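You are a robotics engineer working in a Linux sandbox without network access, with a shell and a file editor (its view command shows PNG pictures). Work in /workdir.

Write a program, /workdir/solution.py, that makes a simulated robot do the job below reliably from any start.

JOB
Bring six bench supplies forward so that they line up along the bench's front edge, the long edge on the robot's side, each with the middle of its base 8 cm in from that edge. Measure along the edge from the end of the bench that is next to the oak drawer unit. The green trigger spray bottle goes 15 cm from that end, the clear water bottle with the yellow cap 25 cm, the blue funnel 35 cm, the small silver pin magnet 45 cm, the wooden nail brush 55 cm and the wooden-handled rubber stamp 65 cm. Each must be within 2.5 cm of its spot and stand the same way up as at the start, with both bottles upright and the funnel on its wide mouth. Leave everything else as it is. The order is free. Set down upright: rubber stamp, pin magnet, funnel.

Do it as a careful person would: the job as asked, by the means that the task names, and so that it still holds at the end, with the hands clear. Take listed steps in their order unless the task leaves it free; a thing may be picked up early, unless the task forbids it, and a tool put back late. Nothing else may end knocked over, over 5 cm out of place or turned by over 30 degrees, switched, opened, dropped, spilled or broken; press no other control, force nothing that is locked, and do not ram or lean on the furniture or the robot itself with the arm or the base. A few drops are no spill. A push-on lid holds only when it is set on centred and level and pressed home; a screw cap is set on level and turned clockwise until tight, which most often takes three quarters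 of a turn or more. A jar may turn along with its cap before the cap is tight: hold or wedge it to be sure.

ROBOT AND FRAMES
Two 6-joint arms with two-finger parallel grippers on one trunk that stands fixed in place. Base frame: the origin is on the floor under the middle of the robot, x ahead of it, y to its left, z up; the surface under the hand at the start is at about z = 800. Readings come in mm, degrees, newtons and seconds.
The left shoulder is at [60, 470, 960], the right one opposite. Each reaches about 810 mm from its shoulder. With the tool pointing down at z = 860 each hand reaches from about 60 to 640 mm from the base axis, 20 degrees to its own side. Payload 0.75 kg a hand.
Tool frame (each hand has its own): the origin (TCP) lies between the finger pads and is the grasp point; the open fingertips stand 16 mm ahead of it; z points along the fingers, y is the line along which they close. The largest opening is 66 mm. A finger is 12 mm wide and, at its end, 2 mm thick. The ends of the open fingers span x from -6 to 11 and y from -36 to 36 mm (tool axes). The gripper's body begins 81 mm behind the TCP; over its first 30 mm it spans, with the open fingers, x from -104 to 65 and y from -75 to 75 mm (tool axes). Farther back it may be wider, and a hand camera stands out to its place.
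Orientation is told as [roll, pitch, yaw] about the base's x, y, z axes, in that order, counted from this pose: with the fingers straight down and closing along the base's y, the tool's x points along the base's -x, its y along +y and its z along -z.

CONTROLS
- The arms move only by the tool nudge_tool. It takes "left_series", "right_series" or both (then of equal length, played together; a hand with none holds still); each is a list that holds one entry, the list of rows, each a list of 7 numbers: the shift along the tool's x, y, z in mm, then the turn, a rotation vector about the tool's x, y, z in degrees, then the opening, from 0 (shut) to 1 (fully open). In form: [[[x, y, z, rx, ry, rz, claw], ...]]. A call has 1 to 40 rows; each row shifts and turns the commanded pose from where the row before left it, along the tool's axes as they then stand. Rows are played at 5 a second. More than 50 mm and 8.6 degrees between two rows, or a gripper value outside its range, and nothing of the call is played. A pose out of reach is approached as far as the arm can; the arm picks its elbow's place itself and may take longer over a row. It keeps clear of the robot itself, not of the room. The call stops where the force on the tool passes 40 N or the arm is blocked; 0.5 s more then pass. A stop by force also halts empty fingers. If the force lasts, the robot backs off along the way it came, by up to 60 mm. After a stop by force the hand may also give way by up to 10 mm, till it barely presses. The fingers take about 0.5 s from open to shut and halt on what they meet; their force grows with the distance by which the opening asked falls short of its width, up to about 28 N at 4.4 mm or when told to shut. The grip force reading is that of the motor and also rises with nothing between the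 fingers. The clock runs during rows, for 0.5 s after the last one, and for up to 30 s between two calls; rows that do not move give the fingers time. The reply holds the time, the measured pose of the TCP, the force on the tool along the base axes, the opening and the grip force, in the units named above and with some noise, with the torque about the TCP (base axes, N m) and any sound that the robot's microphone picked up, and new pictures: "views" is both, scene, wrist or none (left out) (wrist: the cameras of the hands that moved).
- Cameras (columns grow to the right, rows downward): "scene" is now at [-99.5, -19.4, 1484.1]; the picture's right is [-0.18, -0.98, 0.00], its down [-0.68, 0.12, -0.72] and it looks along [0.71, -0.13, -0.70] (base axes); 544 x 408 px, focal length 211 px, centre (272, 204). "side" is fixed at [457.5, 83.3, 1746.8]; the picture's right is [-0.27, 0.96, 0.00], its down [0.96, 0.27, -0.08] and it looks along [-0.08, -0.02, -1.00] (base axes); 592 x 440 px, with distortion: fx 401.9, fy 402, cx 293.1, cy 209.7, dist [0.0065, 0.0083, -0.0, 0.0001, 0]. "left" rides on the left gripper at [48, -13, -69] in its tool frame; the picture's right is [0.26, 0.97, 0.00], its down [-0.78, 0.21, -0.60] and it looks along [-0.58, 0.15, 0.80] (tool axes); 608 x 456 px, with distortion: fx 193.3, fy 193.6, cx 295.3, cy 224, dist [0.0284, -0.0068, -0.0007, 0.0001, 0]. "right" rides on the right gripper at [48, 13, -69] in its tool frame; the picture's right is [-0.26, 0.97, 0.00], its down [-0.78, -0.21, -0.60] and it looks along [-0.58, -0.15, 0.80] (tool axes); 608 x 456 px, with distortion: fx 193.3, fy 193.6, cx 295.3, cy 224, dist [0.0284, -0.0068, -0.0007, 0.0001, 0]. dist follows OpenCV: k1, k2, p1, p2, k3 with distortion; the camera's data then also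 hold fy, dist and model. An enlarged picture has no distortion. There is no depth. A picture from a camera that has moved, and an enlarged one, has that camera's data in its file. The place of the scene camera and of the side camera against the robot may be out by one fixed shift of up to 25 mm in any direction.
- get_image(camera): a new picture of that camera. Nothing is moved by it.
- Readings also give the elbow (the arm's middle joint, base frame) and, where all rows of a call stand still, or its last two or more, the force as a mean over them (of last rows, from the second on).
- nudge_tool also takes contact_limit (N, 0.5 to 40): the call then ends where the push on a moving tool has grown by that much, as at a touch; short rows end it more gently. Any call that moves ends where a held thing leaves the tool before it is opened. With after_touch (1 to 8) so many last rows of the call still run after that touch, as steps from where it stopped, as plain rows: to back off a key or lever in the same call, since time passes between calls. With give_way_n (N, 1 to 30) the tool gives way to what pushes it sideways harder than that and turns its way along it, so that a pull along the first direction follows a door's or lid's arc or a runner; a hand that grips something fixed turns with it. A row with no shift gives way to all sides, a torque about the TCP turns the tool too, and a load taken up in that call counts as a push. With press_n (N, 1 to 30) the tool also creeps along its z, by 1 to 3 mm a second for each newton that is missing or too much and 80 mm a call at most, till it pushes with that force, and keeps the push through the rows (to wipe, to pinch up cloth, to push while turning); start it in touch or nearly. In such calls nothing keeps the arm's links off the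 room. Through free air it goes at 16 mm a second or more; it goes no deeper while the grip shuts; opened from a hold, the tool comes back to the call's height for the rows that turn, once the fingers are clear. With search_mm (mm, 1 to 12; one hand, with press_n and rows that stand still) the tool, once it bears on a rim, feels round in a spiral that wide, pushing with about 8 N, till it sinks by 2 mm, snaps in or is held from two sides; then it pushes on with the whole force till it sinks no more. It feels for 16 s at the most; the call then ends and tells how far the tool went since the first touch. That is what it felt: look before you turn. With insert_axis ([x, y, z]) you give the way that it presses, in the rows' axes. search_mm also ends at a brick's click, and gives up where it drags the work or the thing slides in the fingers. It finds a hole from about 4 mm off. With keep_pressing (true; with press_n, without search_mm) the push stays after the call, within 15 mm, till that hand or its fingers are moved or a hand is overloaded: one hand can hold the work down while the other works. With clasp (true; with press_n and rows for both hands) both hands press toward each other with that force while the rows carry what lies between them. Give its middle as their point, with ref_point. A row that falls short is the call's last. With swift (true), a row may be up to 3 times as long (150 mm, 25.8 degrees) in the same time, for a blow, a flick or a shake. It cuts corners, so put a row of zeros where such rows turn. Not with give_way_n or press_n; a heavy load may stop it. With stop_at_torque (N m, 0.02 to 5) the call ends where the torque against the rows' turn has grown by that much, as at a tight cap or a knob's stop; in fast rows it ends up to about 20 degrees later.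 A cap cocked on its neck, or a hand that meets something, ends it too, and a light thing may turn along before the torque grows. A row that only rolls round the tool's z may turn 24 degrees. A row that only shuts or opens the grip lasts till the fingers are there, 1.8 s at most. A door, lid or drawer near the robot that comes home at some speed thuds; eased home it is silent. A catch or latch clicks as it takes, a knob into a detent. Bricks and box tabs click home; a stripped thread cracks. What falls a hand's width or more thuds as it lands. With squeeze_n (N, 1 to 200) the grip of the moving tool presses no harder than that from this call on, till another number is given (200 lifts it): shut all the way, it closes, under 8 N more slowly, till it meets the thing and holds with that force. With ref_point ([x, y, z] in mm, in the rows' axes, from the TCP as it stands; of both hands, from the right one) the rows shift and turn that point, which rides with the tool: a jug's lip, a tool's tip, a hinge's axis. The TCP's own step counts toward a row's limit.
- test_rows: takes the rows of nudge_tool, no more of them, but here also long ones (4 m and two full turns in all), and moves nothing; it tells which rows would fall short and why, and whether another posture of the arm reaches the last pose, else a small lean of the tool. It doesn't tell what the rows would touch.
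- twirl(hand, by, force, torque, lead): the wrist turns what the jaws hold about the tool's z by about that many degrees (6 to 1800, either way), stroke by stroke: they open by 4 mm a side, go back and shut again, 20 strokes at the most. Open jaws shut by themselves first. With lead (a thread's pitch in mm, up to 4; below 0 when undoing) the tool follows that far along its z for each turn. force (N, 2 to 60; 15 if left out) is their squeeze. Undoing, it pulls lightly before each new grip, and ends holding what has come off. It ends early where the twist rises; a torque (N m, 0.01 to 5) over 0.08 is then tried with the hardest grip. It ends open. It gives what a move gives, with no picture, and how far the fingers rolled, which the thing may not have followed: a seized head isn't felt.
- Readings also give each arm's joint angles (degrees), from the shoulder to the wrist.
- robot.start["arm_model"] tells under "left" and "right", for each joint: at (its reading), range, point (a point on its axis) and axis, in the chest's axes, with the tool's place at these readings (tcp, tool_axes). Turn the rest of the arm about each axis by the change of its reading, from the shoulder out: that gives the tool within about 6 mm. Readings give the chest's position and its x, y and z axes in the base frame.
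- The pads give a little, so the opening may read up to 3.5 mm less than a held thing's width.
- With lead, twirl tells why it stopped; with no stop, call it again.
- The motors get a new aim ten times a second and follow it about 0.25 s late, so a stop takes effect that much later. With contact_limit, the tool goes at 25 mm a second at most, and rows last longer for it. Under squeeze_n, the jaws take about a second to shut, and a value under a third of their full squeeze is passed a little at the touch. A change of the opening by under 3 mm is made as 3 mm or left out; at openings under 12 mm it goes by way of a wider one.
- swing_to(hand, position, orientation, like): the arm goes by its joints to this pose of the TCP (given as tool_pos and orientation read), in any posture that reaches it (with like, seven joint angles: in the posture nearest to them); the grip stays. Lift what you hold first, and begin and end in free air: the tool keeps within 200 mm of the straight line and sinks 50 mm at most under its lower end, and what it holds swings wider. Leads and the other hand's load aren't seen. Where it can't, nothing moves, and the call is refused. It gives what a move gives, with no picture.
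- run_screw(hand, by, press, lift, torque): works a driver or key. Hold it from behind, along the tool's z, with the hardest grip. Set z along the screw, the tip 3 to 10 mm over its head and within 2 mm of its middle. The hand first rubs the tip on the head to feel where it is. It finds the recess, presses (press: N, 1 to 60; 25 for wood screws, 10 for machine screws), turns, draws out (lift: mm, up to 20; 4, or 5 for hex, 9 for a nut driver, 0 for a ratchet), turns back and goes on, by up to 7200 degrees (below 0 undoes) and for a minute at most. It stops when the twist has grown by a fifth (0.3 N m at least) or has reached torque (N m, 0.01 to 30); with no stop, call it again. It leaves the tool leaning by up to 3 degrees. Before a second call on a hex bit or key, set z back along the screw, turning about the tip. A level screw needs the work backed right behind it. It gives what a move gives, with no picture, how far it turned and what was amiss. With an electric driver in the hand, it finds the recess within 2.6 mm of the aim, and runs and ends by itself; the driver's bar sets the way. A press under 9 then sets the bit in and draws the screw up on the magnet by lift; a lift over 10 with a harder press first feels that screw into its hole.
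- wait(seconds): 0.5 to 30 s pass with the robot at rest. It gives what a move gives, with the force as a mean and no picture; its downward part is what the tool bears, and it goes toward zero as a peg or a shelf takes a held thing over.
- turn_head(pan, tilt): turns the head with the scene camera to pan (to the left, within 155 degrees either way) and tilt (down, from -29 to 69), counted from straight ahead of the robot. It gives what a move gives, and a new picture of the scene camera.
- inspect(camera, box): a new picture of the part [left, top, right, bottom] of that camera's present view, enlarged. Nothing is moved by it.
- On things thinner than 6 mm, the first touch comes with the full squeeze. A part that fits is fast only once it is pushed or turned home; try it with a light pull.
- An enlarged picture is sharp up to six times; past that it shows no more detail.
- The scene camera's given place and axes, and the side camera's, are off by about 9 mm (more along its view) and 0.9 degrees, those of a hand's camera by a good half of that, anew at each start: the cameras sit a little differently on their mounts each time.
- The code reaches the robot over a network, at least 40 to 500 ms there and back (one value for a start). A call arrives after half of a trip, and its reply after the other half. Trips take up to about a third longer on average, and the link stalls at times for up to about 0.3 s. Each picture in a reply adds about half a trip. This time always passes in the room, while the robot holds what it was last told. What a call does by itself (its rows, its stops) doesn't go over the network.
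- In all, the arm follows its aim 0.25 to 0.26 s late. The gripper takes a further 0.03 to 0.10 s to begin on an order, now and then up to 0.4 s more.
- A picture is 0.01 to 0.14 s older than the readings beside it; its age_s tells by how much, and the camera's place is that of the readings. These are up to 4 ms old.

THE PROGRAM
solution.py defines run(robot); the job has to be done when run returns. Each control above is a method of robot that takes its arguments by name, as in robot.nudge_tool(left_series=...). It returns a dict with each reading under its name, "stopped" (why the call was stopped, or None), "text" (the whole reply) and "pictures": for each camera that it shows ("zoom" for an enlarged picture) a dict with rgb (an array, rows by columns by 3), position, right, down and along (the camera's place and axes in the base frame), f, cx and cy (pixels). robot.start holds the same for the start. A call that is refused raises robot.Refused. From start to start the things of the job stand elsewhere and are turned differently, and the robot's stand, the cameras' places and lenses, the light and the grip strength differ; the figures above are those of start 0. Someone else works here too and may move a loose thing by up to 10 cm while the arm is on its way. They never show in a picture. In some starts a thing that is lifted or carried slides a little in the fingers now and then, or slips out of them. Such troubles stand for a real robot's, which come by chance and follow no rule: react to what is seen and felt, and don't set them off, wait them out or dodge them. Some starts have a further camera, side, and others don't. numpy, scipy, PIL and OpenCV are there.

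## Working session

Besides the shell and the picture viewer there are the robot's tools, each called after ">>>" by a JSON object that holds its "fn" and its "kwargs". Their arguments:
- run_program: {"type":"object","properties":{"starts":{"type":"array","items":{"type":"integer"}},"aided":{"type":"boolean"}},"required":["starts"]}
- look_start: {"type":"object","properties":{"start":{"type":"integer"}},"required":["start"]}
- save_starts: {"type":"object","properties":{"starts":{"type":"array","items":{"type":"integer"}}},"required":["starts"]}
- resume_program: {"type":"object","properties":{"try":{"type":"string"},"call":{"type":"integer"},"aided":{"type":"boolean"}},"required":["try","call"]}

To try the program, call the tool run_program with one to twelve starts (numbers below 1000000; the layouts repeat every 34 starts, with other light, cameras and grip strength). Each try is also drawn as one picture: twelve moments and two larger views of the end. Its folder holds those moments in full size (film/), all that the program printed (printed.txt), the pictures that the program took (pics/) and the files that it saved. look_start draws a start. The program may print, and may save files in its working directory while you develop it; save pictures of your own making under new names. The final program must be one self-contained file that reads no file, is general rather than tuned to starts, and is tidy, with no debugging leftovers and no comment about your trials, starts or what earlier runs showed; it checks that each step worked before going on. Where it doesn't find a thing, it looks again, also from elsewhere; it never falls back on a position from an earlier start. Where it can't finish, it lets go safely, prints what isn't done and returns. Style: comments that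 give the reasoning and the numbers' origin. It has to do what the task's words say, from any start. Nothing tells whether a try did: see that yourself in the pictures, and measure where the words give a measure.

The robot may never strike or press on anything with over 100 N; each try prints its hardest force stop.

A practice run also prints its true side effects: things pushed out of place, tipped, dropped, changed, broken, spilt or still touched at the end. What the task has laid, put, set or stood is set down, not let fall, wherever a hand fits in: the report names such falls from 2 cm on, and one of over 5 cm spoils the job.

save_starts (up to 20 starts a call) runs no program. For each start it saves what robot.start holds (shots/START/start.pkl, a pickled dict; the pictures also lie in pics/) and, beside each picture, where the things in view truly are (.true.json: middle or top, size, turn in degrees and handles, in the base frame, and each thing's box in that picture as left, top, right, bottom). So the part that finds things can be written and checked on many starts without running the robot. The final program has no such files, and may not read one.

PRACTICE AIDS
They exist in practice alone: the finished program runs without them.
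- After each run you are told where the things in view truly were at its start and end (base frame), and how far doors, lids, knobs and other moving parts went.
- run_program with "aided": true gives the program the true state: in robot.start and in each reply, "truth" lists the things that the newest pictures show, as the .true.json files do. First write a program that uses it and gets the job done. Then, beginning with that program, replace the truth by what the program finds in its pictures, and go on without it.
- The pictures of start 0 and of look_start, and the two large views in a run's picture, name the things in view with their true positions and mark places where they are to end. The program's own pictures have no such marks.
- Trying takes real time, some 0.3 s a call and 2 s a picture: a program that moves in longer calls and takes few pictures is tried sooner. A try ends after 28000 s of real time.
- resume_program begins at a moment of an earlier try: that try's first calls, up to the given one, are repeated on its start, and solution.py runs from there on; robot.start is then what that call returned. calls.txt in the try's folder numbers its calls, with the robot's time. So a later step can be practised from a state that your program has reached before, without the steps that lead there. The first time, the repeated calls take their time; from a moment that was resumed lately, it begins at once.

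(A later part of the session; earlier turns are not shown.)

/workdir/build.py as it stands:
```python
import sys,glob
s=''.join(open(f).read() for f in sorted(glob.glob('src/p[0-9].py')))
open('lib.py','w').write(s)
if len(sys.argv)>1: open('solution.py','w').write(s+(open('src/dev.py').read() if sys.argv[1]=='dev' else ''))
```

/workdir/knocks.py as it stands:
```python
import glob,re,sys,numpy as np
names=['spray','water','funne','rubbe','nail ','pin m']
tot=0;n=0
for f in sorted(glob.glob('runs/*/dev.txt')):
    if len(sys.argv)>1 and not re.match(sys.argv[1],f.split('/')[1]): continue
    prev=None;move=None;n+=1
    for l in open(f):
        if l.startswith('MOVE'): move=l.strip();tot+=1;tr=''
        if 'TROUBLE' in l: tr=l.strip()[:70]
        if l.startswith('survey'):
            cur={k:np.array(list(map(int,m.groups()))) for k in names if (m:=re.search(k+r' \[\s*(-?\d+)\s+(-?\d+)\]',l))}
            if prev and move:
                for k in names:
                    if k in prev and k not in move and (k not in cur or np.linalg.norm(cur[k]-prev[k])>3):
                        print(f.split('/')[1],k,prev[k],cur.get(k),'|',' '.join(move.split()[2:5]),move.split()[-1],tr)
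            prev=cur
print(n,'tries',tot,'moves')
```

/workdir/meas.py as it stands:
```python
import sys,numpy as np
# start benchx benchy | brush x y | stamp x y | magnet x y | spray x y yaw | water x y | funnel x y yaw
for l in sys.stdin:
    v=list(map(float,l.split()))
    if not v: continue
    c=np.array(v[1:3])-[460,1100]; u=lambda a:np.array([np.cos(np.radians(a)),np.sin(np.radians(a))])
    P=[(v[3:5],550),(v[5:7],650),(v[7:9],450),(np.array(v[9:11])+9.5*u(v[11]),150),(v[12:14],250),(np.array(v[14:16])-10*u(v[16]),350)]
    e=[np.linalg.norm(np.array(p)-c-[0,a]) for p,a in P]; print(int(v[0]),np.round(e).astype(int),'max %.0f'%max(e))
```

>>> {"fn": "run_program", "kwargs": {"starts": [11226,11236,11238,11260,11270,11272,11304,11243]}}

```text
start 11226: the program ran to its end; ended at 461 s after 300 calls; force stops 0; side effects: none; picture: runs/079_start11226/film.png
truly, at the start (base frame, mm): nail brush middle [564.0, 19.0, 817.0], turned -90.0 degrees; laminate bench middle [860.0, 800.0, 400.0], turned -90.0 degrees; rubber stamp middle [618.0, 328.0, 839.0], turned -90.0 degrees; steel pin magnet middle [553.0, 296.0, 813.0], turned 108.0 degrees; trigger spray bottle middle [518.0, -123.0, 912.0], turned -90.0 degrees; water bottle middle [627.0, 48.0, 906.0], turned 180.0 degrees; funnel middle [700.0, 170.0, 862.0], turned -90.0 degrees; lid middle [627.0, 48.0, 1010.0], turned 180.0 degrees; spray bottle trigger middle [518.0, -92.0, 980.0], turned to -0.0 degrees (shut 0.0, open 20.0)
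truly, at the end (base frame, mm): nail brush middle [408.0, 246.0, 817.0], turned 6.0 degrees; laminate bench middle [860.0, 800.0, 400.0], turned -90.0 degrees; rubber stamp middle [404.0, 351.0, 839.0], turned -91.0 degrees; steel pin magnet middle [406.0, 155.0, 813.0], turned 107.0 degrees; trigger spray bottle middle [408.0, -153.0, 912.0], turned -140.0 degrees; water bottle middle [401.0, -52.0, 906.0], turned 119.0 degrees; funnel middle [394.0, 53.0, 862.0], turned -149.0 degrees; spray bottle trigger middle [431.0, -133.0, 980.0], turned to -0.0 degrees (shut 0.0, open 20.0); lid middle [401.0, -52.0, 1010.0], turned 119.0 degrees; big amethyst cluster middle [662.0, 577.0, 829.0], turned -90.0 degrees
truly, parts that move: spray bottle trigger turns from 0 (shut) to 20 (open) degrees: -0 at the start, -0 to -0 on the way, -0 at the end

start 11236: the program ran to its end; ended at 485 s after 314 calls; force stops 0; side effects: none; picture: runs/079_start11236/film.png
truly, at the start (base frame, mm): nail brush middle [458.0, -42.0, 817.0], turned -90.0 degrees; laminate bench middle [810.0, 750.0, 400.0], turned -90.0 degrees; rubber stamp middle [468.0, 169.0, 839.0], turned -90.0 degrees; steel pin magnet middle [619.0, 243.0, 813.0], turned 104.0 degrees; trigger spray bottle middle [566.0, -227.0, 912.0], turned -90.0 degrees; water bottle middle [550.0, -10.0, 906.0], turned -90.0 degrees; funnel middle [650.0, 120.0, 862.0], turned -90.0 degrees; lid middle [550.0, -10.0, 1010.0], turned -90.0 degrees; spray bottle trigger middle [566.0, -196.0, 980.0], turned to -0.0 degrees (shut 0.0, open 20.0)
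truly, at the end (base frame, mm): nail brush middle [354.0, 196.0, 817.0], turned -5.0 degrees; laminate bench middle [810.0, 750.0, 400.0], turned -90.0 degrees; rubber stamp middle [354.0, 298.0, 839.0], turned -90.0 degrees; steel pin magnet middle [352.0, 100.0, 813.0], turned 113.0 degrees; trigger spray bottle middle [359.0, -204.0, 912.0], turned -160.0 degrees; water bottle middle [351.0, -104.0, 906.0], turned -60.0 degrees; funnel middle [341.0, -5.0, 862.0], turned -140.0 degrees; spray bottle trigger middle [388.0, -193.0, 980.0], turned to -0.0 degrees (shut 0.0, open 20.0); lid middle [351.0, -104.0, 1010.0], turned -60.0 degrees; big amethyst cluster middle [612.0, 527.0, 829.0], turned -90.0 degrees; pale amethyst middle [659.0, 509.0, 829.0], turned -90.0 degrees; small bismuth bar middle [603.0, 599.0, 812.0], turned -90.0 degrees; long dark amethyst middle [655.0, 559.0, 824.0], turned -90.0 degrees
truly, parts that move: spray bottle trigger turns from 0 (shut) to 20 (open) degrees: -0 at the start, -0 to -0 on the way, -0 at the end

start 11238: the program ran to its end; ended at 489 s after 272 calls; force stops 0; side effects: none; picture: runs/079_start11238/film.png
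truly, at the start (base frame, mm): nail brush middle [414.0, 105.0, 817.0], turned -90.0 degrees; laminate bench middle [860.0, 800.0, 400.0], turned -90.0 degrees; rubber stamp middle [594.0, 357.0, 839.0], turned -90.0 degrees; steel pin magnet middle [527.0, 301.0, 813.0], turned -119.0 degrees; trigger spray bottle middle [498.0, -129.0, 912.0], turned -90.0 degrees; water bottle middle [600.0, 40.0, 906.0], turned -90.0 degrees; funnel middle [700.0, 170.0, 862.0], turned -90.0 degrees; spray bottle trigger middle [498.0, -98.0, 980.0], turned to -0.0 degrees (shut 0.0, open 20.0); lid middle [600.0, 40.0, 1010.0], turned -90.0 degrees
truly, at the end (base frame, mm): nail brush middle [399.0, 249.0, 817.0], turned -89.0 degrees; laminate bench middle [860.0, 800.0, 400.0], turned -90.0 degrees; rubber stamp middle [401.0, 349.0, 839.0], turned -90.0 degrees; steel pin magnet middle [401.0, 148.0, 813.0], turned -111.0 degrees; trigger spray bottle middle [407.0, -149.0, 912.0], turned -131.0 degrees; water bottle middle [398.0, -59.0, 906.0], turned -80.0 degrees; funnel middle [407.0, 47.0, 862.0], turned -40.0 degrees; spray bottle trigger middle [427.0, -126.0, 980.0], turned to -0.0 degrees (shut 0.0, open 20.0); lid middle [398.0, -59.0, 1010.0], turned -80.0 degrees; big amethyst cluster middle [662.0, 577.0, 829.0], turned -90.0 degrees
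truly, parts that move: spray bottle trigger turns from 0 (shut) to 20 (open) degrees: -0 at the start, -0 to -0 on the way, -0 at the end
Setback: the nail brush is not where it was.

start 11260: the program ran to its end; ended at 508 s after 266 calls; force stops 0; side effects: none; picture: runs/079_start11260/film.png
truly, at the start (base frame, mm): nail brush middle [564.0, 19.0, 817.0], turned -90.0 degrees; laminate bench middle [860.0, 800.0, 400.0], turned -90.0 degrees; rubber stamp middle [618.0, 328.0, 839.0], turned -90.0 degrees; steel pin magnet middle [553.0, 296.0, 813.0], turned 109.0 degrees; trigger spray bottle middle [518.0, -123.0, 912.0], turned -90.0 degrees; water bottle middle [627.0, 48.0, 906.0], turned 180.0 degrees; funnel middle [700.0, 170.0, 862.0], turned -90.0 degrees; lid middle [627.0, 48.0, 1010.0], turned 180.0 degrees; spray bottle trigger middle [518.0, -92.0, 980.0], turned to -0.0 degrees (shut 0.0, open 20.0)
truly, at the end (base frame, mm): nail brush middle [404.0, 249.0, 817.0], turned 9.0 degrees; laminate bench middle [860.0, 800.0, 400.0], turned -90.0 degrees; rubber stamp middle [402.0, 349.0, 839.0], turned -91.0 degrees; steel pin magnet middle [402.0, 152.0, 813.0], turned 109.0 degrees; trigger spray bottle middle [405.0, -147.0, 912.0], turned -140.0 degrees; water bottle middle [399.0, -58.0, 906.0], turned -172.0 degrees; funnel middle [396.0, 53.0, 862.0], turned -152.0 degrees; spray bottle trigger middle [429.0, -128.0, 980.0], turned to -0.0 degrees (shut 0.0, open 20.0); lid middle [399.0, -58.0, 1010.0], turned -172.0 degrees; big amethyst cluster middle [662.0, 577.0, 829.0], turned -90.0 degrees
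truly, parts that move: spray bottle trigger turns from 0 (shut) to 20 (open) degrees: -0 at the start, -0 to -0 on the way, -0 at the end

start 11270: the program ran to its end; ended at 545 s after 319 calls; force stops 0; side effects: none; picture: runs/079_start11270/film.png
truly, at the start (base frame, mm): nail brush middle [458.0, -42.0, 817.0], turned -90.0 degrees; laminate bench middle [810.0, 750.0, 400.0], turned -90.0 degrees; rubber stamp middle [468.0, 169.0, 839.0], turned -90.0 degrees; steel pin magnet middle [619.0, 243.0, 813.0], turned 104.0 degrees; trigger spray bottle middle [566.0, -227.0, 912.0], turned -90.0 degrees; water bottle middle [550.0, -10.0, 906.0], turned -90.0 degrees; funnel middle [650.0, 120.0, 862.0], turned -90.0 degrees; lid middle [550.0, -10.0, 1010.0], turned -90.0 degrees; spray bottle trigger middle [566.0, -196.0, 980.0], turned to -0.0 degrees (shut 0.0, open 20.0)
truly, at the end (base frame, mm): nail brush middle [351.0, 197.0, 817.0], turned 37.0 degrees; laminate bench middle [810.0, 750.0, 400.0], turned -90.0 degrees; rubber stamp middle [353.0, 298.0, 839.0], turned -90.0 degrees; steel pin magnet middle [349.0, 100.0, 813.0], turned 109.0 degrees; trigger spray bottle middle [361.0, -203.0, 912.0], turned -160.0 degrees; water bottle middle [349.0, -106.0, 906.0], turned -168.0 degrees; funnel middle [343.0, -3.0, 862.0], turned -140.0 degrees; spray bottle trigger middle [390.0, -192.0, 980.0], turned to -0.0 degrees (shut 0.0, open 20.0); lid middle [349.0, -106.0, 1010.0], turned -168.0 degrees; big amethyst cluster middle [612.0, 527.0, 829.0], turned -90.0 degrees; pale amethyst middle [659.0, 509.0, 829.0], turned -90.0 degrees; long dark amethyst middle [655.0, 559.0, 824.0], turned -90.0 degrees
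truly, parts that move: spray bottle trigger turns from 0 (shut) to 20 (open) degrees: -0 at the start, -0 to -0 on the way, -0 at the end
Setback: the nail brush is not where it was.

start 11272: the program ran to its end; ended at 578 s after 318 calls; force stops 0; side effects: none; picture: runs/079_start11272/film.png
truly, at the start (base frame, mm): nail brush middle [414.0, 105.0, 817.0], turned -90.0 degrees; laminate bench middle [860.0, 800.0, 400.0], turned -90.0 degrees; rubber stamp middle [594.0, 357.0, 839.0], turned -90.0 degrees; steel pin magnet middle [527.0, 301.0, 813.0], turned -119.0 degrees; trigger spray bottle middle [498.0, -129.0, 912.0], turned -90.0 degrees; water bottle middle [600.0, 40.0, 906.0], turned -90.0 degrees; funnel middle [700.0, 170.0, 862.0], turned -90.0 degrees; spray bottle trigger middle [498.0, -98.0, 980.0], turned to -0.0 degrees (shut 0.0, open 20.0); lid middle [600.0, 40.0, 1010.0], turned -90.0 degrees
truly, at the end (base frame, mm): nail brush middle [402.0, 250.0, 817.0], turned -90.0 degrees; laminate bench middle [860.0, 800.0, 400.0], turned -90.0 degrees; rubber stamp middle [403.0, 351.0, 839.0], turned -90.0 degrees; steel pin magnet middle [400.0, 150.0, 813.0], turned -149.0 degrees; trigger spray bottle middle [400.0, -147.0, 912.0], turned -91.0 degrees; water bottle middle [404.0, -57.0, 906.0], turned -139.0 degrees; funnel middle [407.0, 48.0, 862.0], turned -38.0 degrees; spray bottle trigger middle [400.0, -116.0, 980.0], turned to -0.0 degrees (shut 0.0, open 20.0); lid middle [404.0, -57.0, 1010.0], turned -139.0 degrees; big amethyst cluster middle [662.0, 577.0, 829.0], turned -90.0 degrees
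truly, parts that move: spray bottle trigger turns from 0 (shut) to 20 (open) degrees: -0 at the start, -0 to -0 on the way, -0 at the end
Setback: the spray bottle has slid in the fingers.
Setback: the nail brush is not where it was.

start 11304: the program ran to its end; ended at 516 s after 294 calls; force stops 0; side effects: none; picture: runs/079_start11304/film.png
truly, at the start (base frame, mm): nail brush middle [458.0, -42.0, 817.0], turned -90.0 degrees; laminate bench middle [810.0, 750.0, 400.0], turned -90.0 degrees; rubber stamp middle [468.0, 169.0, 839.0], turned -90.0 degrees; steel pin magnet middle [619.0, 243.0, 813.0], turned 104.0 degrees; trigger spray bottle middle [566.0, -227.0, 912.0], turned -90.0 degrees; water bottle middle [550.0, -10.0, 906.0], turned -90.0 degrees; funnel middle [650.0, 120.0, 862.0], turned -90.0 degrees; lid middle [550.0, -10.0, 1010.0], turned -90.0 degrees; spray bottle trigger middle [566.0, -196.0, 980.0], turned to -0.0 degrees (shut 0.0, open 20.0)
truly, at the end (base frame, mm): nail brush middle [354.0, 195.0, 817.0], turned -4.0 degrees; laminate bench middle [810.0, 750.0, 400.0], turned -90.0 degrees; rubber stamp middle [351.0, 296.0, 839.0], turned -90.0 degrees; steel pin magnet middle [350.0, 98.0, 813.0], turned 113.0 degrees; trigger spray bottle middle [362.0, -200.0, 912.0], turned -159.0 degrees; water bottle middle [350.0, -101.0, 906.0], turned 180.0 degrees; funnel middle [344.0, -4.0, 862.0], turned -140.0 degrees; spray bottle trigger middle [390.0, -189.0, 980.0], turned to -0.0 degrees (shut 0.0, open 20.0); lid middle [350.0, -101.0, 1010.0], turned 180.0 degrees; big amethyst cluster middle [612.0, 527.0, 829.0], turned -90.0 degrees; pale amethyst middle [659.0, 509.0, 829.0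], turned -90.0 degrees
truly, parts that move: spray bottle trigger turns from 0 (shut) to 20 (open) degrees: -0 at the start, -0 to -0 on the way, -0 at the end

start 11243: the program ran to its end; ended at 479 s after 298 calls; force stops 1, the hardest at 40 N; side effects: none; picture: runs/079_start11243/film.png
truly, at the start (base frame, mm): nail brush middle [448.0, 189.0, 817.0], turned -90.0 degrees; laminate bench middle [760.0, 750.0, 400.0], turned -90.0 degrees; rubber stamp middle [402.0, 218.0, 839.0], turned -90.0 degrees; steel pin magnet middle [397.0, 106.0, 813.0], turned 68.0 degrees; trigger spray bottle middle [580.0, -71.0, 912.0], turned -90.0 degrees; water bottle middle [500.0, -10.0, 906.0], turned -90.0 degrees; funnel middle [600.0, 120.0, 862.0], turned -90.0 degrees; lid middle [500.0, -10.0, 1010.0], turned -90.0 degrees; spray bottle trigger middle [580.0, -40.0, 980.0], turned to -0.0 degrees (shut 0.0, open 20.0); measuring jug middle [700.0, -220.0, 872.0], turned -90.0 degrees
truly, at the end (base frame, mm): nail brush middle [301.0, 198.0, 817.0], turned -49.0 degrees; laminate bench middle [760.0, 750.0, 400.0], turned -90.0 degrees; rubber stamp middle [303.0, 297.0, 839.0], turned -90.0 degrees; steel pin magnet middle [297.0, 99.0, 813.0], turned 57.0 degrees; trigger spray bottle middle [298.0, -191.0, 912.0], turned -61.0 degrees; water bottle middle [304.0, -105.0, 906.0], turned -79.0 degrees; funnel middle [296.0, -4.0, 862.0], turned -138.0 degrees; spray bottle trigger middle [283.0, -164.0, 980.0], turned to -0.0 degrees (shut 0.0, open 20.0); lid middle [304.0, -105.0, 1010.0], turned -79.0 degrees; big amethyst cluster middle [562.0, 527.0, 829.0], turned -90.0 degrees; pale amethyst middle [609.0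, 509.0, 829.0], turned -90.0 degrees; long dark amethyst middle [605.0, 559.0, 824.0], turned -90.0 degrees
truly, parts that move: spray bottle trigger turns from 0 (shut) to 20 (open) degrees: -0 at the start, -0 to -0 on the way, -0 at the end; ultrasonic bath timer knob turns from 0 (shut) to 270 (open) degrees: 0 at the start, 0 to 0 on the way, 0 at the end
Setback: the funnel is not where it was.
```

```bash
cd /workdir && python3 build.py final && md5sum solution.py && python3 knocks.py 079 && python3 meas.py <<'E'
11226 860 800 408 246 404 351 406 155 408 -153 -140 401 -52 394 53 -149
11236 810 750 354 196 354 298 352 100 359 -204 -160 351 -104 341 -5 -140
11238 860 800 399 249 401 349 401 148 407 -149 -131 398 -59 407 47 -40
11260 860 800 404 249 402 349 402 152 405 -147 -140 399 -58 396 53 -152
11270 810 750 351 197 353 298 349 100 361 -203 -160 349 -106 343 -3 -140
11272 860 800 402 250 403 351 400 150 400 -147 -91 404 -57 407 48 -38
11304 810 750 354 195 351 296 350 98 362 -200 -159 350 -101 344 -4 -140
11243 760 750 301 198 303 297 297 99 298 -191 -61 304 -105 296 -4 -138
E
for s in 11238 11270 11272 11243; do echo "== $s"; grep -E "survey|MOVE|TROUBLE|!!" runs/079_start$s/dev.txt | grep -B2 -A1 -E "TROUBLE|!!" | cut -c1-230; done; echo; grep -B8 -A6 '!!' runs/079_start11243/dev.txt | cut -c1-250;  echo; grep -h MOVE runs/079_start{11236,11226}/dev.txt
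```

```text
0dd00867a9199bef0da138ce56411065  solution.py
8 tries 57 moves
11226 [9 4 8 9 2 9] max 9
11236 [6 4 2 7 4 2] max 7
11238 [1 1 2 6 9 3] max 9
11260 [4 2 3 4 8 9] max 9
11270 [3 4 1 7 6 3] max 7
11272 [2 3 0 7 8 4] max 8
11304 [6 4 2 5 1 3] max 6
11243 [2 4 3 3 6 4] max 6
== 11238
survey@69 spray [ 83 145] water [280 341] funne [378 480] rubbe [272 656] nail  [ 94 406] pin m [206 601] clutter 361
MOVE@69 t122 nail brush left [405.6  95.9 825.  -90.   20. ] -> [387.3 239.3 839.  -90.   20. ] cost 0.4
   TROUBLE in look the nail brush is not where it was
   TROUBLE in take the nail brush is not where it was
survey@86 spray [ 83 145] water [280 341] funne [378 480] rubbe [272 656] nail  [150 456] pin m [206 601] clutter 363
== 11270
survey@184 spray [ 83 145] water [281 242] funne [379 480] rubbe [ 83 649] nail  [188 309] pin m [ 79 451] clutter 329
MOVE@184 t319 nail brush left [451.8 -58.8 825.  -80.   30. ] -> [343.2 182.4 839.   -0.   30. ] cost 4.0
   TROUBLE in look the nail brush is not where it was
   TROUBLE in take the nail brush is not where it was
survey@201 spray [ 83 145] water [281 242] funne [379 480] rubbe [ 83 649] nail  [115 347] pin m [ 79 451] clutter 327
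== 11272
survey@67 spray [179 156] water [279 340] funne [379 480] rubbe [273 657] nail  [ 94 406] pin m [206 601] clutter 295
MOVE@67 t123 nail brush left [412.6  99.6 825.  -90.   20. ] -> [398. 244. 839. -90.  20.] cost 0.4
   TROUBLE in look the nail brush is not where it was
   TROUBLE in take the nail brush is not where it was
survey@84 spray [179 156] water [279 340] funne [379 480] rubbe [273 657] nail  [ 37 331] pin m [206 601] clutter 293
== 11243
survey@115 spray [359 271] water [ 85 247] funne [378 480] rubbe [181 570] nail  [227 540] pin m [ 76 451] clutter 383
MOVE@115 t188 funnel left [616.  124.3 900.  -30.   30. ] -> [318.2  -0.3 914.  -80.   30. ] cost 3.4
   TROUBLE in look the funnel is not where it was
   TROUBLE in take the funnel is not where it was
survey@135 spray [359 271] water [ 85 247] funne [395 418] rubbe [181 570] nail  [227 540] pin m [ 76 451] clutter 373
--
survey@252 spray [359 271] water [ 85 247] funne [ 82 355] rubbe [ 82 650] nail  [ 81 550] pin m [ 76 451] clutter 397
MOVE@252 t403 spray bottle right [ 596.9  -84.7 1008.    70.    80. ] -> [ 318.4 -211.3 1043.   120.    80. ] cost 8.7
!! call 270 stopped in row 3 (right hand): the force on the tool passed its limit at 40 N (the readings are from after the stop); the commanded pose is now the measured one []
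survey@298 spray [ 82 153] water [ 85 247] funne [ 82 355] rubbe [ 82 650] nail  [ 81 550] pin m [ 76 451] clutter 397

MOVE@252 t403 spray bottle right [ 596.9  -84.7 1008.    70.    80. ] -> [ 318.4 -211.3 1043.   120.    80. ] cost 8.7
  look@260 r d [-3.8  7.   1.6] [-1.  -0.1  1.8] agree - 0.5 - - - - - target d[ 0.3 -0.6] cr0.48 
     settle 5.0: 7.7 -> 3.6 in 1
  look@263 r d [ 0.6  0.2 -1.7] [ 0.3 -0.3  0.2] agree - 0.3 - - - - - target d[-0.3 -0.2] cr0.33 
     settle 3.0: 4.4 -> 2.2 in 1
     settle 1.5: 4.2 -> 0.9 in 1
  look@267 r d [ 0.1  0.2 -0.3] [ 0.2 -0.2  0. ] agree - 0.3 - - - - - target d[-0.1 -0.3] cr0.30 
  gripped w 24.0 miss [1.  1.1 0.8]
!! call 270 stopped in row 3 (right hand): the force on the tool passed its limit at 40 N (the readings are from after the stop); the commanded pose is now the measured one []
     settle 4.0: 30.3 -> 29.0 in 1
  look@271 r d [-0.  -0.1 -0.8] [-0. -0.  0.] agree - - - - - -  held d[-0.6 -0.1 -0.6] lean2.6 z5.6 w23.8 true None
     settle 3.0: 6.6 -> 2.0 in 2
  look@277 r d [ 2.8 -2.6  7.1] [-0.6  1.2 -0.1] agree - - 0.3 - 0.7 0.8  held d[ 2.3 -0.1  0.5] lean1.5 z38.0 w23.8 true None
  look@279 r d [ 0.9 -0.7 -0. ] [-0.2  0.4 -0.1] agree - - 0.3 - - -  held d[ 0.1 -0.  -0.2] lean1.2 z36.5 w23.8 true None
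     settle 2.0: 3.0 -> 1.0 in 1

MOVE@31 t53 rubber stamp left [487.2 166.6 860.  -80.   20. ] -> [369.9 296.4 874.  -80.   20. ] cost 0.4
MOVE@64 t102 pin magnet left [635.6 239.6 828.  -30.   20. ] -> [370.8  99.4 842.  -20.   20. ] cost 0.9
MOVE@105 t164 spray bottle right [ 589.4 -237.1 1008.    80.    50. ] -> [ 372.1 -208.6 1043.    20.    50. ] cost 2.4
MOVE@150 t231 water bottle right [ 570.7  -11.  1007.    50.    50. ] -> [ 546.9 -147.8 1042.   100.    50. ] cost 2.3
MOVE@198 t310 water bottle right [ 555.8 -150.  1007.    10.    30. ] -> [ 371.7 -106.6 1042.   -10.    30. ] cost 2.4
MOVE@237 t366 nail brush left [479.2 -44.1 825.  -80.   30. ] -> [370.3 196.4 839.    0.   30. ] cost 5.4
MOVE@275 t428 funnel left [668.6 127.7 900.  -40.   40. ] -> [371.2   2.4 914.  -90.   40. ] cost 3.8
MOVE@31 t50 spray bottle right [ 512.  -135.7 1008.    80.    40. ] -> [ 395.3 -159.1 1043.    40.    40. ] cost 1.0
MOVE@72 t106 rubber stamp left [611.9 319.7 860.   20.   20. ] -> [398.2 345.9 874.   20.   20. ] cost 0.6
MOVE@110 t162 pin magnet left [547.2 289.  828.  -90.   20. ] -> [397.  148.9 842.  -90.   20. ] cost 0.7
MOVE@143 t212 funnel left [692.5 171.9 900.  -50.   60. ] -> [ 396.5   51.9  914.  -110.    60. ] cost 5.8
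MOVE@179 t269 water bottle left [ 619.7   42.2 1007.   -70.    80. ] -> [ 430.8  -64.3 1042.  -110.    80. ] cost 9.0
MOVE@217 t339 water bottle left [ 433.7  -65.4 1007.   -80.    50. ] -> [ 395.9  -57.1 1042.  -100.    50. ] cost 2.3
MOVE@255 t391 nail brush left [557.1  13.2 825.  -80.   40. ] -> [397.6 245.9 839.   10.   40. ] cost 7.4
```

```bash
cd /workdir; md5sum solution.py solution_079.py
```

```text
0dd00867a9199bef0da138ce56411065  solution.py
0dd00867a9199bef0da138ce56411065  solution_079.py
```

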